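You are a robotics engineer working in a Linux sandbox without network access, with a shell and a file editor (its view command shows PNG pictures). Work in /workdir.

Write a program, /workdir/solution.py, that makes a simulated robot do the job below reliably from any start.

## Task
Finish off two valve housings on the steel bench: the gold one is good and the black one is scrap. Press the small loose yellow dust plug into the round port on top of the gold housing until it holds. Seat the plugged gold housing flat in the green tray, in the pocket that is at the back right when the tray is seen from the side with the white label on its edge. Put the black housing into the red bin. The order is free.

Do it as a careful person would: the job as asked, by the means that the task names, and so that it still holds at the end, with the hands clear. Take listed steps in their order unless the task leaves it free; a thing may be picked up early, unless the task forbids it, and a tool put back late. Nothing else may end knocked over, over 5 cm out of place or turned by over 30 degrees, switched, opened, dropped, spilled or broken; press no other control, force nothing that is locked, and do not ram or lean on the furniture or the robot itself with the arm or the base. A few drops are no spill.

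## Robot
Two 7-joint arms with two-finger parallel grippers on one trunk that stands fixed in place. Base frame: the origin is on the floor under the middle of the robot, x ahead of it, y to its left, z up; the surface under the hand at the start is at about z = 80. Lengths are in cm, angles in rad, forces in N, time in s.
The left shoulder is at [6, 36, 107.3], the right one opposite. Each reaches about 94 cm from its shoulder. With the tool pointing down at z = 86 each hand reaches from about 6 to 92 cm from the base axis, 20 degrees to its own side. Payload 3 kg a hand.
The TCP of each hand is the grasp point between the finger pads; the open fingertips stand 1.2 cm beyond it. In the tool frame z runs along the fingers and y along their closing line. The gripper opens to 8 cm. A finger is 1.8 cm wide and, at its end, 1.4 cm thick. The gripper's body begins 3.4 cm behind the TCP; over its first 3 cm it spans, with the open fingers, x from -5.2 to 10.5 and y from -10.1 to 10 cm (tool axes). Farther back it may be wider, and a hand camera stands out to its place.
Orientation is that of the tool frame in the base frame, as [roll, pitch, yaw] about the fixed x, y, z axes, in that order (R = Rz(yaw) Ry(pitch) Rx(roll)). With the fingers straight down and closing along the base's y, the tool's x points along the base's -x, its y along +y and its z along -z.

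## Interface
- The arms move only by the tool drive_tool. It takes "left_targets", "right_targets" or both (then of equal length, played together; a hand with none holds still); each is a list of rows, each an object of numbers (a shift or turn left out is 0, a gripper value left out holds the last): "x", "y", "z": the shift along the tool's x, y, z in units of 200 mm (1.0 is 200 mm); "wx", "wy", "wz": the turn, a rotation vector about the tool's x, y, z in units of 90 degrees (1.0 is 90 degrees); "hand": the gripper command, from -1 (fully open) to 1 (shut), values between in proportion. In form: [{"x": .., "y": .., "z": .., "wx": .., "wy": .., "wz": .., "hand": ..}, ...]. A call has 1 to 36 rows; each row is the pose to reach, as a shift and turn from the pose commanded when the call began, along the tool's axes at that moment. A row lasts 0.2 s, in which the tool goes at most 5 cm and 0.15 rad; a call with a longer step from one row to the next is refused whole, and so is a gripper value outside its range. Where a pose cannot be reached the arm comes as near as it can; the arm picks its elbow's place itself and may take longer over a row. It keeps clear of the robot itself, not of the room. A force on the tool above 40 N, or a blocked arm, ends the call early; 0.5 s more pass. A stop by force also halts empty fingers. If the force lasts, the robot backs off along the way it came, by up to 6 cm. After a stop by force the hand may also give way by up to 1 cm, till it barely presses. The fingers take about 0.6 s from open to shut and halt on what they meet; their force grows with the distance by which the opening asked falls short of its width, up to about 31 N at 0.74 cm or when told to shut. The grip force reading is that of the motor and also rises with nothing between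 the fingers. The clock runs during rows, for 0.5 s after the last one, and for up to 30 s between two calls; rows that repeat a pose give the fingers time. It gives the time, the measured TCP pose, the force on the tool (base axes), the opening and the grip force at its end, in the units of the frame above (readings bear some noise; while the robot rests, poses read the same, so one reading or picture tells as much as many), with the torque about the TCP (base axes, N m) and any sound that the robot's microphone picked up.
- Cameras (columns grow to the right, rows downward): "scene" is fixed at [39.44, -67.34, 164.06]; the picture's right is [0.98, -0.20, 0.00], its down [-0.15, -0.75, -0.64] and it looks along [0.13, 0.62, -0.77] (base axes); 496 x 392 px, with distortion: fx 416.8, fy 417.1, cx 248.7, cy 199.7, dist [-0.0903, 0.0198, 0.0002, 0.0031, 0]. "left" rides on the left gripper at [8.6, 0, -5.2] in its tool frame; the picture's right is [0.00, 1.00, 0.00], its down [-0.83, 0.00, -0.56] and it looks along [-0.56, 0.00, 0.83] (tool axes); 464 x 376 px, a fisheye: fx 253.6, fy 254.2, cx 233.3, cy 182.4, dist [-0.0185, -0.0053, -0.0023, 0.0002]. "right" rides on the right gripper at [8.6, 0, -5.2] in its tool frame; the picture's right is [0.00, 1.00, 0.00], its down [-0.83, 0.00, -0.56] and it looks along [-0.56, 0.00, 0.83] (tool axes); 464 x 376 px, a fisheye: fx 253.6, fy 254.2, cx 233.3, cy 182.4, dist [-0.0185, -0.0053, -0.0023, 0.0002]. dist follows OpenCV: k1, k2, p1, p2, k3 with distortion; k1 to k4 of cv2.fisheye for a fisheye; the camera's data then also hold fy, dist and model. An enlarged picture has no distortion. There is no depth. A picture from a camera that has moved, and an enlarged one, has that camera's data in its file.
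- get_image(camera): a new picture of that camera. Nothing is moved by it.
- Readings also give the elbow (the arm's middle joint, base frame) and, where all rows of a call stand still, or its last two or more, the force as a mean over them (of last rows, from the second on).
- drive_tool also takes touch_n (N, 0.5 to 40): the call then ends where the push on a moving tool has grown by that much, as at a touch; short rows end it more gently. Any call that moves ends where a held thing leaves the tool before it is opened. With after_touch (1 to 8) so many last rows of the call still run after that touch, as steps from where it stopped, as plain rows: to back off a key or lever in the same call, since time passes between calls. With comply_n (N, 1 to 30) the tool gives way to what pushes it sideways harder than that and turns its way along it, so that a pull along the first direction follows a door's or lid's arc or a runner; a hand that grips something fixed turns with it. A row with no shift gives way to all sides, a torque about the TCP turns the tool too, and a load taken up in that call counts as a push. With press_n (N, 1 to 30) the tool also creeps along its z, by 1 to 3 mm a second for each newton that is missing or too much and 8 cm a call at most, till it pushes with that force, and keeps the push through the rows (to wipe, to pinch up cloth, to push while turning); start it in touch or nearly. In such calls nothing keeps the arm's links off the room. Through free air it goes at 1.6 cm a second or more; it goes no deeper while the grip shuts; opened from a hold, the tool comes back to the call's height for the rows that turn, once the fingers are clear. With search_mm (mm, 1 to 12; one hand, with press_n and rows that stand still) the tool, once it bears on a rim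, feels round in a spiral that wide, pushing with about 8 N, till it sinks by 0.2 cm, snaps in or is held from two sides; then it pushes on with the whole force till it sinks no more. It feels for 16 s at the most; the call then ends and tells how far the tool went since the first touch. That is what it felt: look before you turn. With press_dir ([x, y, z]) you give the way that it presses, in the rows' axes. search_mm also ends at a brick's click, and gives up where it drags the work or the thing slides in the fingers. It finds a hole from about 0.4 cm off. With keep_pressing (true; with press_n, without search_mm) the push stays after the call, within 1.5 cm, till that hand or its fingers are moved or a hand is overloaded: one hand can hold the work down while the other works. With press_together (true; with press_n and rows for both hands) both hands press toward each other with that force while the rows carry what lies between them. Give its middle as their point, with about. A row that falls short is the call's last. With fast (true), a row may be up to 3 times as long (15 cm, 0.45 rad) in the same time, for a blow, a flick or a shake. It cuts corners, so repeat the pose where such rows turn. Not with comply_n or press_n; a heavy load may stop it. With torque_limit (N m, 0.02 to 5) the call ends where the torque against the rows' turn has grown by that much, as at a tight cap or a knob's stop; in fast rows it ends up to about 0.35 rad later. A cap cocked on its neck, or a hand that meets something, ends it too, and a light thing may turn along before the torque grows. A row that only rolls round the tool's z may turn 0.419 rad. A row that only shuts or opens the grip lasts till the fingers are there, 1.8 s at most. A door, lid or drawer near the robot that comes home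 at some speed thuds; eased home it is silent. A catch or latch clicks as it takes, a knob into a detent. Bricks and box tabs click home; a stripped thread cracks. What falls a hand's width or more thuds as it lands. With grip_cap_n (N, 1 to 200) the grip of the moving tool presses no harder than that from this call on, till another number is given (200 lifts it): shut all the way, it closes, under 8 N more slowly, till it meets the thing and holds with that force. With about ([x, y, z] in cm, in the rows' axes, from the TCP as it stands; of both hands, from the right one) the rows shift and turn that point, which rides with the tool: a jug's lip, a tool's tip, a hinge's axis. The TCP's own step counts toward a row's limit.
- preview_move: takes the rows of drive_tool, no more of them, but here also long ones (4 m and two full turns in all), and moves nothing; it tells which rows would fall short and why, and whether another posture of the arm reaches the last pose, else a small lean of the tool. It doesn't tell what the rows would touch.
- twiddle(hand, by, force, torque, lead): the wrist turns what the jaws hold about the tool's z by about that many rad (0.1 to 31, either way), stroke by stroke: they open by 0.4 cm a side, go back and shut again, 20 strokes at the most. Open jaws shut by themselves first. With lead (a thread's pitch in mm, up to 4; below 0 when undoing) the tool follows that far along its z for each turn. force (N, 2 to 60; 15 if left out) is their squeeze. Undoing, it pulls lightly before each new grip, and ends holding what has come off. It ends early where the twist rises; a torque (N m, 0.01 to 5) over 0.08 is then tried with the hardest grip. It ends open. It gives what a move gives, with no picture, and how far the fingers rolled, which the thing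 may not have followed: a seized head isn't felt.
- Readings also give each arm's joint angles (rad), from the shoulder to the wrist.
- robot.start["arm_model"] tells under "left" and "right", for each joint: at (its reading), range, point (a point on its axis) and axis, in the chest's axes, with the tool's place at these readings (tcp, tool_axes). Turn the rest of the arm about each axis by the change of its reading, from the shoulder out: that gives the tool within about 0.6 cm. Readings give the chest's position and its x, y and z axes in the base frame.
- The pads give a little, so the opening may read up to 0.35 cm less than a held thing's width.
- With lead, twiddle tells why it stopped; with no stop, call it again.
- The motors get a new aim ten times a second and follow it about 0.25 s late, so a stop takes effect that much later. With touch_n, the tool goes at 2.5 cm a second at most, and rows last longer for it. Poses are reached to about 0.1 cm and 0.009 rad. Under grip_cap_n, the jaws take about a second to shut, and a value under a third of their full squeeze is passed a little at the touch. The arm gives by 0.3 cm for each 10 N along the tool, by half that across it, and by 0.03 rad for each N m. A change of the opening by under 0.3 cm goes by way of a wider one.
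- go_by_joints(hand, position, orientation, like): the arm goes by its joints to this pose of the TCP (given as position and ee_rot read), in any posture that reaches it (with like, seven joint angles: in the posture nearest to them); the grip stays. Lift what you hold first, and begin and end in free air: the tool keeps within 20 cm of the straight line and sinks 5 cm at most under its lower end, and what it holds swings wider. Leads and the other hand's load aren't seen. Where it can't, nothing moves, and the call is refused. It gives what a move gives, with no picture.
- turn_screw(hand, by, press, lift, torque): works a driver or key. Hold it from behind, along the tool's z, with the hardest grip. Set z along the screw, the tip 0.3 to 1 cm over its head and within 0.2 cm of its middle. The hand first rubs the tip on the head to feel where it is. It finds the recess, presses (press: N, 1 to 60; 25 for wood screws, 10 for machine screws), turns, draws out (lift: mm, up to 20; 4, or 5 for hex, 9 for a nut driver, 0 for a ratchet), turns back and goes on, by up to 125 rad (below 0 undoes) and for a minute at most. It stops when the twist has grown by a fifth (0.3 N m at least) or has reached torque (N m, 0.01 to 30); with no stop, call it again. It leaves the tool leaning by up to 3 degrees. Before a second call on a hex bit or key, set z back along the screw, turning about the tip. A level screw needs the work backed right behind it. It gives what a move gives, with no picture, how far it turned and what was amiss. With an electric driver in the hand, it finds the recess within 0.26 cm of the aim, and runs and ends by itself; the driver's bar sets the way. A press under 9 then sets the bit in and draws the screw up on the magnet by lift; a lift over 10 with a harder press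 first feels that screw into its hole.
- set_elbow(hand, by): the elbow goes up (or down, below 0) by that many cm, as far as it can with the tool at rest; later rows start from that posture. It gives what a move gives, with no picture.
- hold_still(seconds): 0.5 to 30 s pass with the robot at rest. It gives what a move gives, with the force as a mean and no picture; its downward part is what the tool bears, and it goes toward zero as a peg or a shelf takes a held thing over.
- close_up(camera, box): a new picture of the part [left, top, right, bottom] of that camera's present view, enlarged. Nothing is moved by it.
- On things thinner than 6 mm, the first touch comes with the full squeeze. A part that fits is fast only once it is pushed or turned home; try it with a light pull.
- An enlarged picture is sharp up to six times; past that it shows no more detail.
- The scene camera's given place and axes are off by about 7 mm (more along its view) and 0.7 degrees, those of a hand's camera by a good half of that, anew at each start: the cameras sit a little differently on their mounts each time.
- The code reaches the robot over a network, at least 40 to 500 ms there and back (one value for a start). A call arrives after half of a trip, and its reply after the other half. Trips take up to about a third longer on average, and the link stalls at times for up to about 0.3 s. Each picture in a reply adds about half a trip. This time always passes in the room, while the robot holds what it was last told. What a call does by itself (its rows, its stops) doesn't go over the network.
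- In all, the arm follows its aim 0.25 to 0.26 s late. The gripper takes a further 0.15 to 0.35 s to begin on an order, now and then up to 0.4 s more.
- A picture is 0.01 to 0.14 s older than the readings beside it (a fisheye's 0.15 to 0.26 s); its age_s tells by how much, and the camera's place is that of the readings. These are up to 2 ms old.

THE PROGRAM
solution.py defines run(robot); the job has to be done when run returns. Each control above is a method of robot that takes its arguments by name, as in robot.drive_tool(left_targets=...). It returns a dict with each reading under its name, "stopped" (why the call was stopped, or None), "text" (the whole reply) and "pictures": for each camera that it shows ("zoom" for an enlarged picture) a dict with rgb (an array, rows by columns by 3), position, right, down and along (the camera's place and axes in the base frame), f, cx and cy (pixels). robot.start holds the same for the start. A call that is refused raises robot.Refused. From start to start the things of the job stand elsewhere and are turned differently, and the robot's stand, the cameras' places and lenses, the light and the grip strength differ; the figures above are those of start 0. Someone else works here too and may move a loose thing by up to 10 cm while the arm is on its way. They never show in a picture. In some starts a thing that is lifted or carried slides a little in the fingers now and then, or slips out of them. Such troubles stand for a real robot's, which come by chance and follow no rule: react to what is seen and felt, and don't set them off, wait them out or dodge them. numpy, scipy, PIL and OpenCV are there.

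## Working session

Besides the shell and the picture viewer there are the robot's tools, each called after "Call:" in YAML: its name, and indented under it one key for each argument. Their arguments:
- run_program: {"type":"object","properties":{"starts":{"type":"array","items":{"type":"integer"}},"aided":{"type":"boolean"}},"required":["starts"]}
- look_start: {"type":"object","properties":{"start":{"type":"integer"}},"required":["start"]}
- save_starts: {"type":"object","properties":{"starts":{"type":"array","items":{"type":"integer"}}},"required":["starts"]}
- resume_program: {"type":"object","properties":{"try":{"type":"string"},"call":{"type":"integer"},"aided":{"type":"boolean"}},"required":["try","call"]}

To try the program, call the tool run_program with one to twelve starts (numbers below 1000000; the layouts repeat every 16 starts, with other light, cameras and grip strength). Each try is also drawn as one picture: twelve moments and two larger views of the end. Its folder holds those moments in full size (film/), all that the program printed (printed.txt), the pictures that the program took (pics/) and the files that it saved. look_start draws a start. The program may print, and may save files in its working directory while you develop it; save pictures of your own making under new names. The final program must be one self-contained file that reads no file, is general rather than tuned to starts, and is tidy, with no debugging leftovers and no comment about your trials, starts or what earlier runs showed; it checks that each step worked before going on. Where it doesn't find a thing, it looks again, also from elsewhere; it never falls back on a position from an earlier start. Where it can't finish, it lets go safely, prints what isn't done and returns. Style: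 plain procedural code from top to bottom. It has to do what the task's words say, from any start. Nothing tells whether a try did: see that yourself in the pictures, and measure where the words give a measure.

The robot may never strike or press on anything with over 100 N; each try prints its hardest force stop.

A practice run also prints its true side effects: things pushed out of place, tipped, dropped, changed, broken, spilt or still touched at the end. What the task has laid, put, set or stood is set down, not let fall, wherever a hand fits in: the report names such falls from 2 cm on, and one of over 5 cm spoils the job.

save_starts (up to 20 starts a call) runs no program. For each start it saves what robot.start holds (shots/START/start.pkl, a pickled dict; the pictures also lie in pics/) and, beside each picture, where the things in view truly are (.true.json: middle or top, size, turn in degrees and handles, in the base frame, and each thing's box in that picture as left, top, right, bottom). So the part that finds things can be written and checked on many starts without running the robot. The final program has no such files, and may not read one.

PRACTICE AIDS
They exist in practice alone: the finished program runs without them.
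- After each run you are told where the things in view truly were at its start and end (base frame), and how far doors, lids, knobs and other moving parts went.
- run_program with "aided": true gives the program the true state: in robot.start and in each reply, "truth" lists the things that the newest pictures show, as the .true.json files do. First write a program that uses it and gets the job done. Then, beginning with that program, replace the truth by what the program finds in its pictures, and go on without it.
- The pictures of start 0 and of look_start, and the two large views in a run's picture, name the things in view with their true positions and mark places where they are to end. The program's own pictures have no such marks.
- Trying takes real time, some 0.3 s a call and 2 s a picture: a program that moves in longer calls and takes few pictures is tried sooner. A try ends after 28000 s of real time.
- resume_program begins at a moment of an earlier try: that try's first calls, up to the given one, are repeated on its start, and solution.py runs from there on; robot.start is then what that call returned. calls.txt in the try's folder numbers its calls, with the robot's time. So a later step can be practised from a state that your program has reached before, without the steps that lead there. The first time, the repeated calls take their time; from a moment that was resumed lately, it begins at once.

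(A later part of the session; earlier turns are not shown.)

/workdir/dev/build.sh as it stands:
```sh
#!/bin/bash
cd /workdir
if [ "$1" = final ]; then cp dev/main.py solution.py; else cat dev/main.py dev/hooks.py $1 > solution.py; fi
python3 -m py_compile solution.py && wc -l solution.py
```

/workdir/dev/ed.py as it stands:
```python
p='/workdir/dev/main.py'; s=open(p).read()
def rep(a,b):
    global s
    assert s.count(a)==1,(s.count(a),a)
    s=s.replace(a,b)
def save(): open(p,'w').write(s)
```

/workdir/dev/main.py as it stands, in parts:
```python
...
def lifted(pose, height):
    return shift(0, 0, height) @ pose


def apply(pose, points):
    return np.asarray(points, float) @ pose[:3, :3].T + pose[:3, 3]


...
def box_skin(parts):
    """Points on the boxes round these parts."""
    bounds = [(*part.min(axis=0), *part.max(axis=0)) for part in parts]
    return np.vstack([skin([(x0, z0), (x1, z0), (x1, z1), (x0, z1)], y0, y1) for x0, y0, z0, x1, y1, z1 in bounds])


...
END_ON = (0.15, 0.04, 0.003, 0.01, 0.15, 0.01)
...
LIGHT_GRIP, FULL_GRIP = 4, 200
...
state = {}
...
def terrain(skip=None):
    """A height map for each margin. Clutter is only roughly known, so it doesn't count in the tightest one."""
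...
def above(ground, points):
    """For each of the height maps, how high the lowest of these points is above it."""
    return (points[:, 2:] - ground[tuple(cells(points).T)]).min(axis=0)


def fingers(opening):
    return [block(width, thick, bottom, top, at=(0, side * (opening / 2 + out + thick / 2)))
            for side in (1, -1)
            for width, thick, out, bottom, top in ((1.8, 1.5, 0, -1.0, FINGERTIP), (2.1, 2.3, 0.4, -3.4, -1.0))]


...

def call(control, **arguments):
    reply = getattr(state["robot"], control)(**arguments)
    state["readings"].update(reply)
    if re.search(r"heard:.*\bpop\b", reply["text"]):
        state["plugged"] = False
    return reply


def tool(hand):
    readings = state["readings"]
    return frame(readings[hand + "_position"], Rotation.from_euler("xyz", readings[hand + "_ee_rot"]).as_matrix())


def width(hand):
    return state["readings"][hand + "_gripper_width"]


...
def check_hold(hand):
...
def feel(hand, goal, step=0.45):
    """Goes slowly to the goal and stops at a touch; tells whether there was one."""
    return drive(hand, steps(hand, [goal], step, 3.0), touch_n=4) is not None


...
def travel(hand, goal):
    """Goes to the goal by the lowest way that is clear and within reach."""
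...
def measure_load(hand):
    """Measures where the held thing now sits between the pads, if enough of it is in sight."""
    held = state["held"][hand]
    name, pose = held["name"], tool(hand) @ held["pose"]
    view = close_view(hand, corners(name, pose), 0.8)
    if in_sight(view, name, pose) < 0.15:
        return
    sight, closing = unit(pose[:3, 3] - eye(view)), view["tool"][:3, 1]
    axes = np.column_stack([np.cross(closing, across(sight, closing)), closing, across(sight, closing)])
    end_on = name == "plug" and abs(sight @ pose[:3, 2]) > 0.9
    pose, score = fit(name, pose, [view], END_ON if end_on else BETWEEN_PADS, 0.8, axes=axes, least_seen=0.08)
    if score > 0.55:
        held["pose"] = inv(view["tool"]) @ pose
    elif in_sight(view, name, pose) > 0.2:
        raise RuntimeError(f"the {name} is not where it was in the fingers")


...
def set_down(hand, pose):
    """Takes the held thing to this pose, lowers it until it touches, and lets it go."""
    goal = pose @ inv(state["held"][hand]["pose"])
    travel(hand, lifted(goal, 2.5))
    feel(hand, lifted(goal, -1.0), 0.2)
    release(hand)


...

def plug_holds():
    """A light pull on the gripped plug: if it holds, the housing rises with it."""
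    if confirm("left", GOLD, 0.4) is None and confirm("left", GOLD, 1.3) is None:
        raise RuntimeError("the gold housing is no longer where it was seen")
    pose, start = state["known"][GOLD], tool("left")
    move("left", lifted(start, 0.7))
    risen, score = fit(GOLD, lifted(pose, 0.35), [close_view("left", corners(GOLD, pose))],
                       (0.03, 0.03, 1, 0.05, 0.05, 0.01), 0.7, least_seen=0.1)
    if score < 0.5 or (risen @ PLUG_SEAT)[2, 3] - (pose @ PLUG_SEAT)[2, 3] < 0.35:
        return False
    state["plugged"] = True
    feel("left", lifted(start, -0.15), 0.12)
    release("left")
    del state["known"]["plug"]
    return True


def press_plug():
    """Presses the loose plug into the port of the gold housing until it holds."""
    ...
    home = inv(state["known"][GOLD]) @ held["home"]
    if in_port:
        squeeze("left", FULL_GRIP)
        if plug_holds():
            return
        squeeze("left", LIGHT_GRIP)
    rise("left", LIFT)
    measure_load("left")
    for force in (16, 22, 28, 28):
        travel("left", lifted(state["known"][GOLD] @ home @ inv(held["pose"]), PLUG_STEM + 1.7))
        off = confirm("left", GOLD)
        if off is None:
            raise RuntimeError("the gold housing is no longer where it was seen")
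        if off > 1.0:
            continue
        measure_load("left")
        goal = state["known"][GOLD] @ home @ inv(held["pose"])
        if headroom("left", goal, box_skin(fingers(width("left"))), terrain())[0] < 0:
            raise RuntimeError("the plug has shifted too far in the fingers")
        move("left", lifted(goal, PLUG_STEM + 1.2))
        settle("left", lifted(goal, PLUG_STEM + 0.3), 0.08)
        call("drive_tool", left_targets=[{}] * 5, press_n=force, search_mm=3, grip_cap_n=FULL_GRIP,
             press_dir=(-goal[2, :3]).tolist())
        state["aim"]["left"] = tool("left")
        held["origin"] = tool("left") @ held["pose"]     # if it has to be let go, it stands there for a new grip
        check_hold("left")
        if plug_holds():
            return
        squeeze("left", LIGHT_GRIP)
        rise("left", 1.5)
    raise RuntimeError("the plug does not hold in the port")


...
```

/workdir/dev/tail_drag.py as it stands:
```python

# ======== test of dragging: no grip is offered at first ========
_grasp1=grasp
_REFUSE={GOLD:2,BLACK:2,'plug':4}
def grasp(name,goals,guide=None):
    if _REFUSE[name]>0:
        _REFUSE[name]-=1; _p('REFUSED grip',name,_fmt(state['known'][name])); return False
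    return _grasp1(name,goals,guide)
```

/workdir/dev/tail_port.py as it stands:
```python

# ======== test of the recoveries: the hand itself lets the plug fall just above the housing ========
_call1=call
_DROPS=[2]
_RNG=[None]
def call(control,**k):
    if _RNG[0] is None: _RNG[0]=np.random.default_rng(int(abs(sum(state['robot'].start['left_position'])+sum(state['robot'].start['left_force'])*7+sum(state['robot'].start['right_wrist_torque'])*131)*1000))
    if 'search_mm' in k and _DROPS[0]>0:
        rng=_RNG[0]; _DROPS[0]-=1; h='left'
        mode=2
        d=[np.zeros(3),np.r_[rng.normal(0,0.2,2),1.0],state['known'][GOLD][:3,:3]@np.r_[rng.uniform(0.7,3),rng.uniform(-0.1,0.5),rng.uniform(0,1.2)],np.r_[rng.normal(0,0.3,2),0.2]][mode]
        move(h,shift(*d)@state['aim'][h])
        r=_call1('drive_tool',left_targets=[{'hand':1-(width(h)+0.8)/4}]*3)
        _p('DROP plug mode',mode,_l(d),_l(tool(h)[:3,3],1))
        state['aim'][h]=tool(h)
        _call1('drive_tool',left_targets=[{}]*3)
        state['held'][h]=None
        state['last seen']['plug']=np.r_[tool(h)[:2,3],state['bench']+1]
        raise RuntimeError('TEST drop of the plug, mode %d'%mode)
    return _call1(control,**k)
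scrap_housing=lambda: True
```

```bash
cd /workdir/dev; cat > e4.py <<'EOF'
from ed import *
import ed
rep('''    if score > 0.55:
        held["pose"]''','''    if score > 0.45:
        held["pose"]''')
rep('''    travel(hand, lifted(goal, 2.5))
    feel(hand, lifted(goal, -1.0), 0.2)
''','''    room = above(terrain(), apply(goal, box_skin(fingers(width(hand)))))[0]
    travel(hand, lifted(goal, 2.5))
    feel(hand, lifted(goal, -np.clip(room - 0.15, 0, 1)), 0.2)
''')
rep('''def plug_holds():''','''def push_home(force, **options):
    """Presses the held plug straight down with the full grip; tells whether it was heard to snap in."""
    call("drive_tool", left_targets=[{}] * 6, press_n=force, press_dir=(-tool("left")[2, :3]).tolist(),
         grip_cap_n=FULL_GRIP, **options)
    held, state["aim"]["left"] = state["held"]["left"], tool("left")
    held["origin"] = tool("left") @ held["pose"]     # if it has to be let go, it stands there for a new grip
    check_hold("left")
    return heard("snap")


def plug_holds():''')
rep('''        call("drive_tool", left_targets=[{}] * 5, press_n=force, search_mm=3, grip_cap_n=FULL_GRIP,
             press_dir=(-goal[2, :3]).tolist())
        state["aim"]["left"] = tool("left")
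        held["origin"] = tool("left") @ held["pose"]     # if it has to be let go, it stands there for a new grip
        check_hold("left")
''','''        if not push_home(force, search_mm=3):
            push_home(force)
''')
rep("for force in (16, 22, 28, 28):","for force in (16, 22, 28):")
rep('''def call(control, **arguments):
    reply = getattr(state["robot"], control)(**arguments)
    state["readings"].update(reply)
    if re.search(r"heard:.*\\bpop\\b", reply["text"]):
        state["plugged"] = False
    return reply
''','''def heard(sound):
    return re.search(rf"heard:.*\\b{sound}\\b", state["readings"]["text"]) is not None


def call(control, **arguments):
    reply = getattr(state["robot"], control)(**arguments)
    state["readings"].update(reply)
    if heard("pop"):
        state["plugged"] = False
    return reply
''')
save()
EOF
python3 e4.py; cp main.py main_v3.py; ./build.sh dev/tail_drop.py
```

```text
1648 solution.py
```

Call:
run_program:
  starts: [65,66,68,69,71,72]
  aided: true

```text
start 65: the program ran to its end; ended at 600 s after 330 calls; force stops 0; side effects: none; picture: runs/032_start65/film.png
truly, at the start (base frame, cm): valve housing middle [63.3, 7.6, 81.1], turned 12.0 degrees; green tray fourth pocket top [79.6, 5.2, 80.8], turned -92.0 degrees; valve housing middle [52.0, 0.1, 81.1], turned 1.0 degrees; reject bin top [51.4, -34.2, 80.4], turned -160.0 degrees; code reader middle [77.4, -19.9, 88.3], turned -160.0 degrees; reject bin middle [51.4, -34.2, 86.2], turned -160.0 degrees; sponge middle [76.0, -9.0, 81.6]; route card middle [74.0, -37.0, 80.1], turned -87.0 degrees; valve housing middle [72.5, 27.2, 81.9], turned -89.0 degrees; dust plug middle [54.0, 18.0, 81.0], turned -90.0 degrees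; rubber stamp middle [85.0, -34.0, 83.9], turned -86.0 degrees; dust plug middle [79.8, 15.9, 83.5], turned -92.0 degrees; valve housing middle [79.7, 27.4, 81.9], turned -89.0 degrees; valve housing middle [72.3, 36.6, 81.9], turned -89.0 degrees; valve housing middle [80.0, 14.6, 81.9], turned -92.0 degrees; gauge plunger middle [101.5, -10.0, 98.0], slid to -0.0 (shut 0.0, open 2.9)
truly, at the end (base frame, cm): valve housing middle [79.7, 5.0, 81.9], turned -91.0 degrees; green tray fourth pocket top [79.6, 5.2, 80.8], turned -92.0 degrees; valve housing middle [49.8, -32.4, 81.5], turned 20.0 degrees; reject bin top [51.4, -34.2, 80.4], turned -160.0 degrees; reject bin middle [51.4, -34.2, 86.2], turned -160.0 degrees; cell lamp switch middle [74.5, 48.2, 86.7], turned to 90.0 degrees (shut 0.0, open 90.0); valve housing middle [72.3, 36.6, 81.9], turned -89.0 degrees; start button middle [74.5, 53.2, 86.2], slid to -0.0 (shut 0.0, open 0.4); reset button middle [74.5, 57.8, 86.2], slid to -0.0 (shut 0.0, open 0.4)
truly, parts that move: gauge plunger slides from 0 (shut) to 29 (open) mm: -0 at the start, -0 to -0 on the way, -0 at the end; cell lamp switch turns from 0 (shut) to 90 (open) degrees: 90 at the start, 90 to 90 on the way, 90 at the end; start button slides from 0 (shut) to 4 (open) mm: -0 at the start, -0 to -0 on the way, -0 at the end; tools drawer slides from 0 (shut) to 400 (open) mm: 0 at the start, 0 to 0 on the way, 0 at the end; spares drawer slides from 0 (shut) to 400 (open) mm: 0 at the start, 0 to 0 on the way, 0 at the end; test button slides from 0 (shut) to 4 (open) mm: -0 at the start, -0 to -0 on the way, -0 at the end; reset button slides from 0 (shut) to 4 (open) mm: -0 at the start, -0 to -0 on the way, -0 at the end; tester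 clamp turns from 0 (shut) to 100 (open) degrees: 100 at the start, 100 to 100 on the way, 100 at the end
127s Could not press the plug into the gold housing this time: TEST drop of the plug
183s Could not press the plug into the gold housing this time: TEST drop of the gold housing
248s Could not press the plug into the gold housing this time: TEST drop of the gold housing
361s Could not press the plug into the gold housing this time: TEST drop of the plug
419s Could not press the plug into the gold housing this time: TEST drop of the plug
600s The job is done.

start 66: the program ran to its end; ended at 563 s after 338 calls; force stops 0; side effects: none; picture: runs/032_start66/film.png
truly, at the start (base frame, cm): valve housing middle [51.1, -5.3, 81.1], turned -134.0 degrees; green tray fourth pocket top [79.6, 0.2, 80.8], turned -92.0 degrees; valve housing middle [58.2, -14.6, 81.1], turned -62.0 degrees; reject bin top [54.9, -44.3, 80.4], turned -18.0 degrees; code reader middle [77.4, -24.9, 88.3], turned -160.0 degrees; reject bin middle [54.9, -44.3, 86.2], turned -18.0 degrees; dust plug middle [79.8, 10.9, 83.5], turned -92.0 degrees; dust plug middle [54.0, 13.0, 81.0], turned -90.0 degrees; valve housing middle [72.5, 22.2, 81.9], turned -88.0 degrees; valve housing middle [80.0, 9.6, 81.9], turned -92.0 degrees; part tray middle [76.2, 5.0, 80.8], turned -92.0 degrees; valve housing middle [79.7, 22.4, 81.9], turned -88.0 degrees; route card middle [74.0, -42.0, 80.1], turned -87.0 degrees; part tray middle [76.0, 27.0, 80.8], turned -88.0 degrees; valve housing middle [72.3, 31.6, 81.9], turned -88.0 degrees; sponge middle [76.0, -14.0, 81.6]
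truly, at the end (base frame, cm): valve housing middle [79.6, 0.4, 81.9], turned -92.0 degrees; green tray fourth pocket top [79.6, 0.3, 80.8], turned -92.0 degrees; valve housing middle [53.2, -46.3, 81.5], turned -18.0 degrees; reject bin top [54.9, -44.3, 80.4], turned -18.0 degrees; reject bin middle [54.9, -44.3, 86.2], turned -18.0 degrees; cell lamp switch middle [74.5, 43.2, 86.7], turned to 90.0 degrees (shut 0.0, open 90.0); start button middle [74.5, 48.2, 86.2], slid to -0.0 (shut 0.0, open 0.4); reset button middle [74.5, 52.8, 86.2], slid to -0.0 (shut 0.0, open 0.4); valve housing middle [72.3, 31.6, 81.9], turned -88.0 degrees; shuttle switch middle [74.5, 58.2, 86.7], turned to 0.0 degrees (shut 0.0, open 90.0)
truly, parts that move: cell lamp switch turns from 0 (shut) to 90 (open) degrees: 90 at the start, 90 to 90 on the way, 90 at the end; start button slides from 0 (shut) to 4 (open) mm: -0 at the start, -0 to -0 on the way, -0 at the end; reset button slides from 0 (shut) to 4 (open) mm: -0 at the start, -0 to -0 on the way, -0 at the end; shuttle switch turns from 0 (shut) to 90 (open) degrees: 0 at the start, 0 to 0 on the way, 0 at the end; gauge plunger slides from 0 (shut) to 29 (open) mm: -0 at the start, -0 to -0 on the way, -0 at the end; test button slides from 0 (shut) to 4 (open) mm: -0 at the start, -0 to -0 on the way, -0 at the end; tools drawer slides from 0 (shut) to 400 (open) mm: 0 at the start, 0 to 0 on the way, 0 at the end; spares drawer slides from 0 (shut) to 400 (open) mm: 0 at the start, 0 to 0 on the way, 0 at the end
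119s Could not press the plug into the gold housing this time: TEST drop of the plug
182s Could not press the plug into the gold housing this time: TEST drop of the plug
245s Could not press the plug into the gold housing this time: TEST drop of the plug
299s Could not press the plug into the gold housing this time: TEST drop of the gold housing
334s Could not press the plug into the gold housing this time: the fingers closed to 0.0 cm, not on the plug
437s Could not seat the gold housing in the tray this time: TEST drop of the gold housing
564s The job is done.

start 68: the program ran to its end; ended at 848 s after 437 calls; force stops 0; side effects: none; picture: runs/032_start68/film.png
truly, at the start (base frame, cm): valve housing middle [55.0, 6.3, 81.1], turned -44.0 degrees; green tray fourth pocket top [74.6, 5.2, 80.8], turned -92.0 degrees; valve housing middle [39.4, -0.1, 81.1], turned -75.0 degrees; reject bin top [54.2, -39.5, 80.4], turned -9.0 degrees; code reader middle [72.4, -19.9, 88.3], turned -160.0 degrees; valve housing middle [67.5, 27.2, 81.9], turned -89.0 degrees; valve housing middle [67.3, 36.6, 81.9], turned -89.0 degrees; valve housing middle [74.7, 27.4, 81.9], turned -89.0 degrees; dust plug middle [74.8, 15.9, 83.5], turned -92.0 degrees; part tray middle [71.0, 32.0, 80.8], turned -89.0 degrees; cell lamp switch middle [69.5, 48.2, 86.7], turned to 90.0 degrees (shut 0.0, open 90.0); valve housing middle [75.0, 14.6, 81.9], turned -92.0 degrees; reject bin middle [54.2, -39.5, 86.2], turned -9.0 degrees; dust plug middle [49.0, 18.0, 81.0], turned -90.0 degrees; part tray middle [71.2, 10.0, 80.8], turned -92.0 degrees; start button middle [69.5, 53.2, 86.2], slid to -0.0 (shut 0.0, open 0.4)
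truly, at the end (base frame, cm): valve housing middle [74.7, 5.2, 81.9], turned -91.0 degrees; green tray fourth pocket top [74.7, 5.2, 80.8], turned -92.0 degrees; valve housing middle [52.8, -41.8, 81.5], turned 171.0 degrees; reject bin top [54.2, -39.5, 80.4], turned -9.0 degrees; reject bin middle [54.2, -39.5, 86.2], turned -9.0 degrees; cell lamp switch middle [69.5, 48.2, 86.7], turned to 90.0 degrees (shut 0.0, open 90.0); start button middle [69.5, 53.2, 86.2], slid to -0.0 (shut 0.0, open 0.4); valve housing middle [67.3, 36.6, 81.9], turned -89.0 degrees; reset button middle [69.5, 57.8, 86.2], slid to -0.0 (shut 0.0, open 0.4); valve housing middle [67.5, 27.2, 81.9], turned -89.0 degrees; route card middle [69.0, -37.0, 80.1], turned -87.0 degrees; part tray middle [71.0, 32.0, 80.8], turned -89.0 degrees; shuttle switch middle [69.5, 63.2, 86.7], turned to 0.0 degrees (shut 0.0, open 90.0); ink pad middle [73.0, -52.0, 80.8], turned -93.0 degrees; code reader middle [72.4, -19.9, 88.3], turned -160.0 degrees
truly, parts that move: cell lamp switch turns from 0 (shut) to 90 (open) degrees: 90 at the start, 90 to 90 on the way, 90 at the end; start button slides from 0 (shut) to 4 (open) mm: -0 at the start, -0 to -0 on the way, -0 at the end; reset button slides from 0 (shut) to 4 (open) mm: -0 at the start, -0 to -0 on the way, -0 at the end; shuttle switch turns from 0 (shut) to 90 (open) degrees: 0 at the start, 0 to 0 on the way, 0 at the end; tools drawer slides from 0 (shut) to 400 (open) mm: 0 at the start, 0 to 0 on the way, 0 at the end; spares drawer slides from 0 (shut) to 400 (open) mm: 0 at the start, 0 to 0 on the way, 0 at the end; ultrasonic bath timer knob turns from 0 (shut) to 270 (open) degrees: 0 at the start, 0 to 0 on the way, 0 at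 the end; spray bottle trigger turns from 0 (shut) to 20 (open) degrees: -0 at the start, -0 to -0 on the way, -0 at the end
139s Could not press the plug into the gold housing this time: TEST drop of the plug
197s Could not press the plug into the gold housing this time: TEST drop of the plug
269s Could not press the plug into the gold housing this time: TEST drop of the plug
328s Could not press the plug into the gold housing this time: TEST drop of the gold housing
390s Could not press the plug into the gold housing this time: the plug slipped out of the fingers
460s Could not press the plug into the gold housing this time: the gold housing slipped out of the fingers
518s Could not press the plug into the gold housing this time: the plug slipped out of the fingers
592s Could not press the plug into the gold housing this time: TEST drop of the gold housing
772s Could not seat the gold housing in the tray this time: the gold housing slipped out of the fingers
848s The job is done.

start 69: the program ran to its end; ended at 502 s after 281 calls; force stops 0; side effects: none; picture: runs/032_start69/film.png
truly, at the start (base frame, cm): valve housing middle [61.6, 7.9, 81.1], turned 170.0 degrees; green tray fourth pocket top [84.6, 5.2, 80.8], turned -92.0 degrees; valve housing middle [49.6, 0.8, 81.1], turned 129.0 degrees; reject bin top [56.9, -28.3, 80.4], turned -164.0 degrees; reject bin middle [56.9, -28.3, 86.2], turned -164.0 degrees; dust plug middle [59.0, 18.0, 81.0], turned -90.0 degrees; code reader middle [82.4, -19.9, 88.3], turned -160.0 degrees; sponge middle [81.0, -9.0, 81.6]; valve housing middle [77.5, 27.2, 81.9], turned -88.0 degrees
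truly, at the end (base frame, cm): valve housing middle [84.4, 5.4, 81.9], turned 87.0 degrees; green tray fourth pocket top [84.6, 5.2, 80.8], turned -92.0 degrees; valve housing middle [55.6, -26.3, 81.5], turned 16.0 degrees; reject bin top [56.9, -28.3, 80.4], turned -164.0 degrees; reject bin middle [56.9, -28.3, 86.2], turned -164.0 degrees
truly, parts that move: tools drawer slides from 0 (shut) to 400 (open) mm: 0 at the start, 0 to 0 on the way, 0 at the end; spares drawer slides from 0 (shut) to 400 (open) mm: 0 at the start, 0 to 0 on the way, 0 at the end; cell lamp switch turns from 0 (shut) to 90 (open) degrees: 90 at the start, 90 to 90 on the way, 90 at the end; test button slides from 0 (shut) to 4 (open) mm: -0 at the start, -0 to -0 on the way, -0 at the end; start button slides from 0 (shut) to 4 (open) mm: -0 at the start, -0 to -0 on the way, -0 at the end; reset button slides from 0 (shut) to 4 (open) mm: -0 at the start, -0 to -0 on the way, -0 at the end; parts scale tare button slides from 0 (shut) to 2 (open) mm: -0 at the start, -0 to -0 on the way, -0 at the end
122s Could not press the plug into the gold housing this time: TEST drop of the plug
191s Could not press the plug into the gold housing this time: TEST drop of the plug
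248s Could not press the plug into the gold housing this time: TEST drop of the plug
306s Could not press the plug into the gold housing this time: TEST drop of the gold housing
470s Could not seat the gold housing in the tray this time: TEST drop of the gold housing
502s The job is done.

start 71: the program ran to its end; ended at 633 s after 315 calls; force stops 0; side effects: none; picture: runs/032_start71/film.png
truly, at the start (base frame, cm): valve housing middle [46.6, 4.4, 81.1], turned -28.0 degrees; green tray fourth pocket top [79.6, 10.2, 80.8], turned -92.0 degrees; valve housing middle [58.4, -1.5, 81.1], turned 53.0 degrees; reject bin top [51.4, -35.9, 80.4], turned 113.0 degrees; dust plug middle [54.0, 23.0, 81.0], turned -90.0 degrees; dust plug middle [79.8, 20.9, 83.5], turned -92.0 degrees; valve housing middle [72.5, 32.2, 81.9], turned -89.0 degrees; reject bin middle [51.4, -35.9, 86.2], turned 113.0 degrees; valve housing middle [80.0, 19.6, 81.9], turned -92.0 degrees; part tray middle [76.2, 15.0, 80.8], turned -92.0 degrees; valve housing middle [79.7, 32.4, 81.9], turned -89.0 degrees; valve housing middle [72.3, 41.6, 81.9], turned -89.0 degrees; part tray middle [76.0, 37.0, 80.8], turned -89.0 degrees; code reader middle [77.4, -14.9, 88.3], turned -160.0 degrees; cell lamp switch middle [74.5, 53.2, 86.7], turned to 90.0 degrees (shut 0.0, open 90.0); sponge middle [76.0, -4.0, 81.6]
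truly, at the end (base frame, cm): valve housing middle [79.7, 10.1, 81.9], turned -92.0 degrees; green tray fourth pocket top [79.6, 10.2, 80.8], turned -92.0 degrees; valve housing middle [53.3, -34.0, 81.5], turned -69.0 degrees; reject bin top [51.4, -35.9, 80.4], turned 113.0 degrees; reject bin middle [51.4, -35.9, 86.2], turned 113.0 degrees; cell lamp switch middle [74.5, 53.2, 86.7], turned to 90.0 degrees (shut 0.0, open 90.0); valve housing middle [72.3, 41.6, 81.9], turned -89.0 degrees; valve housing middle [72.5, 32.2, 81.9], turned -89.0 degrees; start button middle [74.5, 58.2, 86.2], slid to -0.0 (shut 0.0, open 0.4)
truly, parts that move: cell lamp switch turns from 0 (shut) to 90 (open) degrees: 90 at the start, 90 to 90 on the way, 90 at the end; gauge plunger slides from 0 (shut) to 29 (open) mm: -0 at the start, -0 to -0 on the way, -0 at the end; test button slides from 0 (shut) to 4 (open) mm: -0 at the start, -0 to -0 on the way, -0 at the end; tools drawer slides from 0 (shut) to 400 (open) mm: 0 at the start, 0 to 0 on the way, 0 at the end; ultrasonic bath timer knob turns from 0 (shut) to 270 (open) degrees: 0 at the start, 0 to 0 on the way, 0 at the end; spray bottle trigger turns from 0 (shut) to 20 (open) degrees: -0 at the start, -0 to -0 on the way, -0 at the end; start button slides from 0 (shut) to 4 (open) mm: -0 at the start, -0 to -0 on the way, -0 at the end; reset button slides from 0 (shut) to 4 (open) mm: -0 at the start, -0 to -0 on the way, -0 at the end
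143s Could not press the plug into the gold housing this time: TEST drop of the plug
247s Could not press the plug into the gold housing this time: TEST drop of the gold housing
305s Could not press the plug into the gold housing this time: TEST drop of the plug
452s Could not press the plug into the gold housing this time: TEST drop of the plug
599s Could not seat the gold housing in the tray this time: TEST drop of the gold housing
632s The job is done.

start 72: the program ran to its end; ended at 619 s after 361 calls; force stops 0; side effects: none; picture: runs/032_start72/film.png
truly, at the start (base frame, cm): valve housing middle [43.6, 5.7, 81.1], turned -178.0 degrees; green tray fourth pocket top [74.6, 5.2, 80.8], turned -92.0 degrees; valve housing middle [56.5, -9.0, 81.1], turned 2.0 degrees; reject bin top [54.6, -40.8, 80.4], turned 1.0 degrees; valve housing middle [67.5, 27.2, 81.9], turned -88.0 degrees; valve housing middle [67.3, 36.6, 81.9], turned -88.0 degrees; valve housing middle [74.7, 27.4, 81.9], turned -88.0 degrees; part tray middle [71.0, 32.0, 80.8], turned -88.0 degrees; cell lamp switch middle [69.5, 48.2, 86.7], turned to 90.0 degrees (shut 0.0, open 90.0); dust plug middle [74.8, 15.9, 83.5], turned -92.0 degrees; valve housing middle [75.0, 14.6, 81.9], turned -92.0 degrees; dust plug middle [49.0, 18.0, 81.0], turned -90.0 degrees; start button middle [69.5, 53.2, 86.2], slid to -0.0 (shut 0.0, open 0.4); reject bin middle [54.6, -40.8, 86.2], turned 1.0 degrees; part tray middle [71.2, 10.0, 80.8], turned -92.0 degrees; parts scale tare button middle [86.6, 38.2, 81.9], slid to -0.0 (shut 0.0, open 0.2)
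truly, at the end (base frame, cm): valve housing middle [74.6, 5.2, 81.9], turned -92.0 degrees; green tray fourth pocket top [74.6, 5.2, 80.8], turned -92.0 degrees; valve housing middle [53.7, -43.3, 81.5], turned 1.0 degrees; reject bin top [54.6, -40.8, 80.4], turned 1.0 degrees; reject bin middle [54.6, -40.8, 86.2], turned 1.0 degrees; cell lamp switch middle [69.5, 48.2, 86.7], turned to 90.0 degrees (shut 0.0, open 90.0); start button middle [69.5, 53.2, 86.2], slid to -0.0 (shut 0.0, open 0.4); valve housing middle [67.3, 36.6, 81.9], turned -88.0 degrees; reset button middle [69.5, 57.8, 86.2], slid to -0.0 (shut 0.0, open 0.4); valve housing middle [67.5, 27.2, 81.9], turned -88.0 degrees; route card middle [69.0, -37.0, 80.1], turned -87.0 degrees; part tray middle [71.0, 32.0, 80.8], turned -88.0 degrees; shuttle switch middle [69.5, 63.2, 86.7], turned to 0.0 degrees (shut 0.0, open 90.0); ink pad middle [73.0, -52.0, 80.8], turned -93.0 degrees; code reader middle [72.4, -19.9, 88.3], turned -160.0 degrees
truly, parts that move: cell lamp switch turns from 0 (shut) to 90 (open) degrees: 90 at the start, 90 to 90 on the way, 90 at the end; start button slides from 0 (shut) to 4 (open) mm: -0 at the start, -0 to -0 on the way, -0 at the end; parts scale tare button slides from 0 (shut) to 2 (open) mm: -0 at the start, -0 to -0 on the way, -0 at the end; reset button slides from 0 (shut) to 4 (open) mm: -0 at the start, -0 to -0 on the way, -0 at the end; gauge plunger slides from 0 (shut) to 29 (open) mm: -0 at the start, -0 to -0 on the way, -0 at the end; test button slides from 0 (shut) to 4 (open) mm: -0 at the start, -0 to -0 on the way, -0 at the end; ultrasonic bath timer knob turns from 0 (shut) to 270 (open) degrees: 0 at the start, 0 to 0 on the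 way, 0 at the end; shuttle switch turns from 0 (shut) to 90 (open) degrees: 0 at the start, 0 to 0 on the way, 0 at the end
137s Could not press the plug into the gold housing this time: TEST drop of the plug
189s Could not press the plug into the gold housing this time: the fingers closed to 2.8 cm, not on the plug
243s Could not press the plug into the gold housing this time: TEST drop of the gold housing
293s Could not press the plug into the gold housing this time: TEST drop of the plug
360s Could not press the plug into the gold housing this time: TEST drop of the plug
477s Could not seat the gold housing in the tray this time: TEST drop of the gold housing
619s The job is done.
```

```bash
cd /workdir; ls; wc -l dev/main.py; sed -n 1,420p dev/main.py
```

```text
__pycache__
dev
mont.py
pics
runs
shots
solution.py
start0
view
1533 dev/main.py
"""Put the black valve housing into the red bin, plug the gold one, and seat it in the green tray.

Things are found by colour in the hand cameras and located by fitting the outline of their shape to
enlarged pictures. Lengths are in cm and angles in degrees; poses are 4 x 4 matrices in the base frame.
A step that fails raises RuntimeError; the hand then lets go safely and the step begins with a new look.
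"""
import itertools
import re

import cv2
import numpy as np
from numpy.linalg import inv, norm
from scipy.ndimage import distance_transform_edt, map_coordinates
from scipy.spatial.transform import Rotation


# ---------------------------------------------------------------- geometry

UP = np.array([0.0, 0.0, 1.0])


def frame(position=(0, 0, 0), rotation=np.eye(3)):
    pose = np.eye(4)
    pose[:3, :3], pose[:3, 3] = rotation, position
    return pose


def shift(x, y, z):
    return frame((x, y, z))


def twist(vector):
    """Pose from three shifts and a rotation vector in rad."""
    return frame(vector[:3], cv2.Rodrigues(np.array(vector[3:6], float))[0])


def turn(axis, degrees):
    return twist(np.radians(degrees) * np.eye(6)[3 + "xyz".index(axis)])


def lifted(pose, height):
    return shift(0, 0, height) @ pose


def apply(pose, points):
    return np.asarray(points, float) @ pose[:3, :3].T + pose[:3, 3]


def unit(vector):
    return vector / max(norm(vector), 1e-9)


def across(vector, axis):
    """The direction of the part of a vector that is square to a unit axis."""
    return unit(vector - axis * (vector @ axis))


def angle_between(first, second):
    return np.degrees(np.arccos(min(1.0, max(-1.0, first @ second))))


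def lean(pose):
    return angle_between(pose[:3, 2], UP)


def azimuth(vector):
    return np.degrees(np.arctan2(vector[1], vector[0]))


def wrapped(angle, middle=0):
    return middle + (angle - middle + 180) % 360 - 180


def grid(xs, ys, zs):
    return np.stack(np.meshgrid(xs, ys, zs, indexing="ij"), -1).reshape(-1, 3).astype(float)


def hand_pose(position, yaw, tilt=0, roll=0):
    """Fingers down, the camera toward the robot at yaw 0; a positive tilt raises the camera."""
    return frame(position) @ turn("z", yaw) @ turn("y", 180 + tilt) @ turn("x", roll)


def block(length, width, bottom, top, radius=0.0, at=(0, 0)):
    """Corners of a box with rounded upright edges."""
    arc = np.radians(np.linspace(0, 90, 5 if radius else 1))
    corner = np.column_stack([length / 2 - radius + radius * np.cos(arc), width / 2 - radius + radius * np.sin(arc)])
    ring = np.vstack([corner * signs for signs in itertools.product((1, -1), repeat=2)]) + at
    return np.vstack([np.column_stack([ring, np.full(len(ring), z)]) for z in (bottom, top)])


def drum(lower, upper, bottom, top):
    """Corners of an upright cone frustum with these two diameters."""
    arc = np.linspace(0, 2 * np.pi, 24, endpoint=False)
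    return np.vstack([np.column_stack([size / 2 * np.cos(arc), size / 2 * np.sin(arc), np.full(24, z)])
                      for size, z in ((lower, bottom), (upper, top))])


def skin(profile, y_from, y_to, spacing=0.9):
    """Points on the surface of a polygon in x and z that is drawn out along y."""
    profile = np.array(profile, float)
    rim = np.vstack([np.linspace(a, b, int(norm(b - a) / spacing) + 1, endpoint=False)
                     for a, b in zip(profile, np.roll(profile, -1, axis=0))])
    inner = (rim[::2] + profile.mean(axis=0)) / 2
    ys = np.linspace(y_from, y_to, int((y_to - y_from) / spacing) + 2)
    return np.vstack([np.insert(rim, 1, y, axis=1) for y in ys] + [np.insert(inner, 1, y, axis=1) for y in ys[[0, -1]]])


def box_skin(parts):
    """Points on the boxes round these parts."""
    bounds = [(*part.min(axis=0), *part.max(axis=0)) for part in parts]
    return np.vstack([skin([(x0, z0), (x1, z0), (x1, z1), (x0, z1)], y0, y1) for x0, y0, z0, x1, y1, z1 in bounds])


def placed(pose, parts):
    return [(pose, part) for part in parts]


def crossed(solids, eye, points, depth=np.inf, margin=0.0):
    """Which sight lines from the eye through the points meet the box round a (pose, part) within depth times that."""
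    hit = np.zeros(len(points), bool)
    for pose, part in solids:
        origin = apply(inv(pose), eye)
        rays = apply(inv(pose), points) - origin + 1e-9
        a, b = (part.min(axis=0) - margin - origin) / rays, (part.max(axis=0) + margin - origin) / rays
        enter, leave = np.minimum(a, b).max(axis=1), np.maximum(a, b).min(axis=1)
        hit |= (enter < leave) & (leave > 0) & (enter < depth)
    return hit


# ---------------------------------------------------------------- the things, each about its own middle

GOLD, BLACK = "gold housing", "black housing"
HOUSING = [block(5.98, 2.78, -1.05, 1.05, 0.3)]
MARKING = np.vstack([grid(np.linspace(0.3, 0.75, 8), np.linspace(-0.3, 0.6, 14), [1.05]),
                     grid(np.linspace(0.95, 1.6, 6), np.linspace(-0.1, 0.5, 6), [1.05])])
PLUG = [drum(0.72, 0.86, -1.03, -0.46), drum(1.49, 1.49, -0.46, -0.24),
        drum(1.18, 1.18, -0.24, 0.95), drum(1.35, 1.35, 0.95, 1.03)]
PLUG_SEAT = shift(-1.3, -0.2, 1.61)       # the plug, pressed home, in the housing's frame
PLUG_STEM = 0.57
PLUGGED_HOUSING = HOUSING + [apply(PLUG_SEAT, part) for part in PLUG[1:]]

TRAY = [block(19.0, 14.4, -0.8, 0.8)]     # the label is on the -y edge and the pocket floors lie at z = 0
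POCKETS = [(4.7, 3.6), (-4.7, 3.6), (4.7, -3.6), (-4.7, -3.6)]
SEAT = shift(*POCKETS[0], 1.05)           # a housing in the back right pocket, in the tray's frame

BIN = [block(1.0, 23.4, -6.2, 6.2, at=(6.95, 0)), block(1.0, 23.4, -6.2, 6.2, at=(-6.95, 0)),
       block(14.9, 1.6, -6.2, 6.2, at=(0, 10.9)), block(14.9, 1.0, -6.2, 0.2, at=(0, -11.2)),
       block(14.9, 23.4, -6.2, -5.8)]     # side walls, back wall, low front wall, floor
BIN_FLOOR, BIN_RIM = -5.8, 6.2

# The ways a thing can rest, each with the yaws at which to try it.
FLAT, HALF, FULL = np.eye(4), range(0, 180, 30), range(0, 360, 30)
BOX_RESTS = [(FLAT, HALF), (turn("x", 90), HALF), (turn("y", 90), HALF)]
PLUGGED_RESTS = [(rest, FULL) for rest in (FLAT, turn("x", 90), turn("x", -90),
                                           turn("y", 90), turn("y", -90), turn("y", 156))]
PLUG_RESTS = [(FLAT, [0]), (turn("x", 180), [0]), (turn("y", 94), FULL)]

# For each thing: the hand that handles it, its colour, its area seen from above (cm2), how far an edge may
# lie off its outline, how far a first guess may be off, and its size between the fingers.
THINGS = {
    GOLD: dict(hand="left", colour="yellow", area=(7, 50), slack=0.08, reach=1.2,
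               parts=HOUSING, rests=BOX_RESTS, size=(5.98, 2.78, 2.1)),
    BLACK: dict(hand="right", colour="black", area=(7, 50), slack=0.08, reach=1.2,
                parts=HOUSING, rests=BOX_RESTS, size=(5.98, 2.78, 2.1)),
    "plug": dict(hand="left", colour="yellow", area=(0.8, 7), slack=0.05, reach=0.6,
                 parts=PLUG, rests=PLUG_RESTS, size=(1.18, 1.18, 2.06)),
    "tray": dict(hand="left", colour="green", area=(130, 450), slack=0.15, reach=2.5,
                 parts=TRAY, rests=[(FLAT, range(0, 180, 15))]),
    "bin": dict(hand="right", colour="red", area=(200, 1100), slack=0.35, reach=4.0,
                parts=BIN, rests=[(FLAT, range(0, 360, 15))]),
}

# How freely a fit may shift (cm) and turn (rad) a thing, and how far a camera may sit off its mount.
RESTING = (5, 5, 0.02, 0.001, 0.001, 0.5)
LEVEL = (5, 5, 0.6, 0.001, 0.001, 0.5)
LOOSE = (5, 5, 1.5, 0.3, 0.3, 0.5)
IN_PORT = (0.05, 0.05, 0.4, 0.1, 0.1, 0.01)
BETWEEN_PADS = (0.15, 0.04, 0.15, 0.01, 0.15, 0.01)
END_ON = (0.15, 0.04, 0.003, 0.01, 0.15, 0.01)
MOUNT_SPREAD = (0.4, 0.4, 0.5, 0.007, 0.007, 0.007)

# ---------------------------------------------------------------- the robot

SIDE = {"left": 1, "right": -1}
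OTHER = {"left": "right", "right": "left"}
SHOULDER = {hand: np.array([6, 36 * side, 107.3]) for hand, side in SIDE.items()}
FINGERTIP = 1.2
NEAREST, FARTHEST = 33, 92                # where things can lie: ahead of the trunk, and within the arms' reach
LIFT = 2.6
LIGHT_GRIP, FULL_GRIP = 4, 200
PALM = block(4.4, 20.4, -16.0, -3.4)
HAND_SKIN = np.vstack([
    box_skin([block(4.4, 20.4, -10.0, -3.4), block(2.4, 3.6, -9.0, -4.6, at=(-4.1, 0))]),
    skin([(9.35, -5.0), (7.4, -6.5), (9.2, -9.0), (11.3, -7.4)], -1.4, 1.4),
    skin([(7.8, -6.8), (2.2, -9.0), (2.6, -10.5), (8.2, -8.3)], -0.8, 0.8),
    *[drum(size, size, z, z - 1) for size, z in ((6.4, -8.9), (9, -11), (9, -13), (9, -15), (10, -18), (10, -22))],
])
ARM_SLICE = drum(7, 12, -6, -3)
TILTS = (0, 7, -7, 14, -14, 21, -21, 28, -28, 35, -35, 42, -42, 49, 56, 62)
PARKED = {"left": hand_pose((46, 40, 116), 0), "right": hand_pose((46, -44, 116), 0)}
LOOKOUTS = {
    "left": [hand_pose((55, 10, 114), 0, 15), hand_pose((46, -2, 112), -20, 28), hand_pose((70, 8, 108), -120, 30),
             hand_pose((52, 26, 112), 0, 15)],
    "right": [hand_pose((55, -28, 114), 0, 15), hand_pose((48, -4, 112), 20, 28), hand_pose((68, -12, 110), 120, 30),
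              hand_pose((54, -44, 116), 0, 25)],
}
# Views round a thing: yaw from the middle of the wrist's range, tilt, distance, and its place in the picture.
VIEWS_ROUND = ((35, -10, 22, (-0.3, -0.1)), (95, 10, 24, (0, -0.3)), (-35, 10, 19, (0.3, 0)),
               (-95, 28, 22, (0, 0)), (-125, -10, 20, (0, 0)), (125, -10, 20, (0, 0)))

# The height map of the bench, and the margins (cm) that the hand must, should and likes to keep.
MAP_CORNER, MAP_CELL, MAP_CELLS = np.array([20.0, -75.0]), 0.2, (448, 704)
MARGINS = (0.35, 1.0, 1.8)

state = {}


# ---------------------------------------------------------------- what is known of the bench

def shape(name):
    return PLUGGED_HOUSING if name == GOLD and state["plugged"] else THINGS[name]["parts"]


def corners(name, pose):
    return apply(pose, np.vstack(shape(name)))


def forget(name):
    if name in state["known"]:
        state["last seen"][name] = state["known"].pop(name)[:3, 3]


def tray_contents():
    """The finished housings that stood in the tray from the outset, and the places of their plugs."""
    pockets = state["filled"] if "tray" in state["known"] else []
    return [[(state["known"]["tray"], block(*size, at=pocket)) for pocket in pockets]
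            for size in ((6.4, 3.2, 0, 2.2), (4.4, 2.2, 2.2, 3.8))]


def obstacles(skip=None):
    """The parts of all known things but one, as (pose, part)."""
    housings, plugs = tray_contents()
    return housings + plugs + [(pose, part) for name, pose in state["known"].items() if name != skip
                               for part in shape(name)]


def cells(points):
    indices = np.round((np.asarray(points)[..., :2] - MAP_CORNER) / MAP_CELL).astype(np.int32)
    return np.clip(indices, 0, np.array(MAP_CELLS, np.int32) - 1)


def map_points(height, every=1):
    return grid(*[corner + MAP_CELL * np.arange((every - 1) / 2, count, every)
                  for corner, count in zip(MAP_CORNER, MAP_CELLS)], np.atleast_1d(height))


def disc(diameter):
    return cv2.getStructuringElement(cv2.MORPH_ELLIPSE, (round(diameter / MAP_CELL) | 1,) * 2)


def terrain(skip=None):
    """A height map for each margin. Clutter is only roughly known, so it doesn't count in the tightest one."""
    heights = np.full(MAP_CELLS, state["bench"], np.float32)
    for points in sorted((apply(*solid) for solid in obstacles(skip)), key=lambda points: points[:, 2].max()):
        cv2.fillConvexPoly(heights, cv2.convexHull(cells(points)[:, ::-1].copy()), float(points[:, 2].max()))
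    layers = [heights] + [np.maximum(heights, state["clutter"])] * 2
    return np.dstack([cv2.dilate(layer, disc(2 * margin)) for layer, margin in zip(layers, MARGINS)])


def above(ground, points):
    """For each of the height maps, how high the lowest of these points is above it."""
    return (points[:, 2:] - ground[tuple(cells(points).T)]).min(axis=0)


def fingers(opening):
    return [block(width, thick, bottom, top, at=(0, side * (opening / 2 + out + thick / 2)))
            for side in (1, -1)
            for width, thick, out, bottom, top in ((1.8, 1.5, 0, -1.0, FINGERTIP), (2.1, 2.3, 0.4, -3.4, -1.0))]


def arm_joints(hand, pose):
    """Shoulder, elbow and wrist of an elbow-up arm with its tool at this pose."""
    shoulder, flange, axis = SHOULDER[hand], apply(pose, (0, 0, -21)), pose[:3, 2]
    elbow = shoulder + 20 * UP
    for _ in range(3):
        wrist = flange + 8.8 * across(elbow - flange, axis)
        span, line = norm(wrist - shoulder), unit(wrist - shoulder)
        along = (32.7 ** 2 - 39.3 ** 2 + span ** 2) / (2 * span)
        elbow = shoulder + along * line + np.sqrt(max(32.7 ** 2 - along ** 2, 0)) * across(UP, line)
    return shoulder, elbow, wrist


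def arm_state(hand, pose):
    """The arm's stretch and its wrist's three angles: the forearm's swivel, the bend, and the tool's roll."""
    shoulder, elbow, wrist = arm_joints(hand, pose)
    forearm = unit(wrist - elbow)
    swivel = angle_between(across(shoulder - elbow, forearm), across(pose[:3, 2], forearm))
    roll = wrapped(azimuth(apply(inv(pose), wrist)) + 45 * SIDE[hand])
    return norm(wrist - shoulder), swivel, angle_between(forearm, pose[:3, 2]), roll


def strain(hand, pose):
    """0 for an easy pose, growing toward the arm's stretch and the wrist's stops; infinite out of reach."""
    stretch, swivel, bend, roll = arm_state(hand, pose)
    if stretch > 70.8 or swivel > 110 or not 12 < bend < 140 or abs(roll) > 157:
        return np.inf
    return (max(0, stretch - 67) / 2 + max(0, swivel - 70) / 20 + max(0, 30 - bend, bend - 120) / 10
            + max(0, abs(roll) - 120) / 20)


def headroom(hand, pose, tips, ground):
    """For each margin, how far the arm could sink from this pose; tips are the fingers' and their load's points."""
    _, elbow, wrist = arm_joints(hand, pose)
    body = np.vstack([apply(pose, HAND_SKIN)] + [ARM_SLICE + wrist + back * unit(elbow - wrist) for back in (0, 7, 14)])
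    return np.minimum(above(ground, body) - MARGINS, above(ground, apply(pose, tips)))


def awkwardness(hand, pose, tips, ground, least=0.05):
    """Cost of working at this pose; infinite where it is out of reach or has under the least headroom."""
    cost = max(strain(hand, pose), strain(hand, lifted(pose, 4)))
    if cost == np.inf:
        return cost
    tight, fair, wide = headroom(hand, pose, tips, ground)
    return np.inf if tight < least else cost + max(0, -fair) + 0.3 * max(0, -wide)


def staleness(pose):
    """Cost of a tool pose for the times that it was tried before, at any height; infinite from three on."""
    tries = sum(norm(pose[:2, 3] - other[:2, 3]) < 2 and norm(pose[:3, :3] - other[:3, :3]) < 0.6
                for other in state["tried"])
    return 0.7 * tries if tries < 3 else np.inf


def best(options):
    """The cheapest of these (cost, value) pairs; its value is None if no cost is finite."""
    return min([(np.inf, None), *options], key=lambda option: option[0])


def cheapest(options, failure):
    cost, value = best(options)
    if cost == np.inf:
        raise RuntimeError(failure)
    return value


# ---------------------------------------------------------------- moving

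def heard(sound):
    return re.search(rf"heard:.*\b{sound}\b", state["readings"]["text"]) is not None


def call(control, **arguments):
    reply = getattr(state["robot"], control)(**arguments)
    state["readings"].update(reply)
    if heard("pop"):
        state["plugged"] = False
    return reply


def tool(hand):
    readings = state["readings"]
    return frame(readings[hand + "_position"], Rotation.from_euler("xyz", readings[hand + "_ee_rot"]).as_matrix())


def width(hand):
    return state["readings"][hand + "_gripper_width"]


def middle_yaw(hand, position):
    """The yaw at which the wrist is halfway between its stops."""
    return azimuth(position - SHOULDER[hand]) - 45 * SIDE[hand]


def coordinates(hand, pose):
    """Position, yaw, tilt and roll; the yaw is counted so that the wrist never has to pass its stop."""
    yaw, tilt, roll = Rotation.from_matrix((turn("y", 180) @ pose)[:3, :3]).as_euler("ZYX", degrees=True)
    return np.r_[pose[:3, 3], wrapped(-yaw, middle_yaw(hand, pose[:3, 3]) + arm_state(hand, pose)[3]), tilt, roll]


def turning(hand, start, goal):
    return norm((coordinates(hand, goal) - coordinates(hand, start))[3:])


def between(hand, poses, step, angle):
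    """Evenly spaced poses on the straight ways from each of these to the next, without the first."""
    way = np.array([coordinates(hand, pose) for pose in poses])
    change = np.diff(way, axis=0)
    lengths = np.maximum(norm(change[:, :3], axis=1) / step, np.abs(change[:, 3:]).sum(axis=1) / angle)
    marks = np.r_[0, np.cumsum(lengths + 1e-9)]
    places = np.linspace(0, marks[-1], int(marks[-1]) + 2)[1:]
    return [hand_pose(c[:3], *c[3:]) for c in np.column_stack([np.interp(places, marks, column) for column in way.T])]


def steps(hand, goals, step, angle):
    return between(hand, [state["aim"][hand], *goals], step, angle)


def check_hold(hand):
    held = state["held"][hand]
    if held and (width(hand) < 0.3 or "left the tool" in state["readings"]["text"]):
        state["held"][hand] = None
        state["last seen"][held["name"]] = np.r_[tool(hand)[:2, 3], state["bench"] + 1]
        raise RuntimeError(f"the {held['name']} slipped out of the fingers")
    if held and abs(width(hand) - held["size"]) > 0.5:
        held["size"] = width(hand)
        raise RuntimeError(f"the {held['name']} has turned in the fingers")


def drive(hand, poses, **options):
    """Plays the poses as rows and comes to rest; gives the reason if the arm was stopped on the way.

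    Rows count from the commanded pose, which is kept as the aim and corrected by the readings.
    """
    poses = list(poses) + [poses[-1]] * 2
    while poses:
        count = len(poses) if len(poses) <= 23 else 20
        rows = []
        for pose in poses[:count]:
            step = inv(state["aim"][hand]) @ pose
            values = np.r_[step[:3, 3] / 20, Rotation.from_matrix(step[:3, :3]).as_rotvec() / (np.pi / 2)]
```

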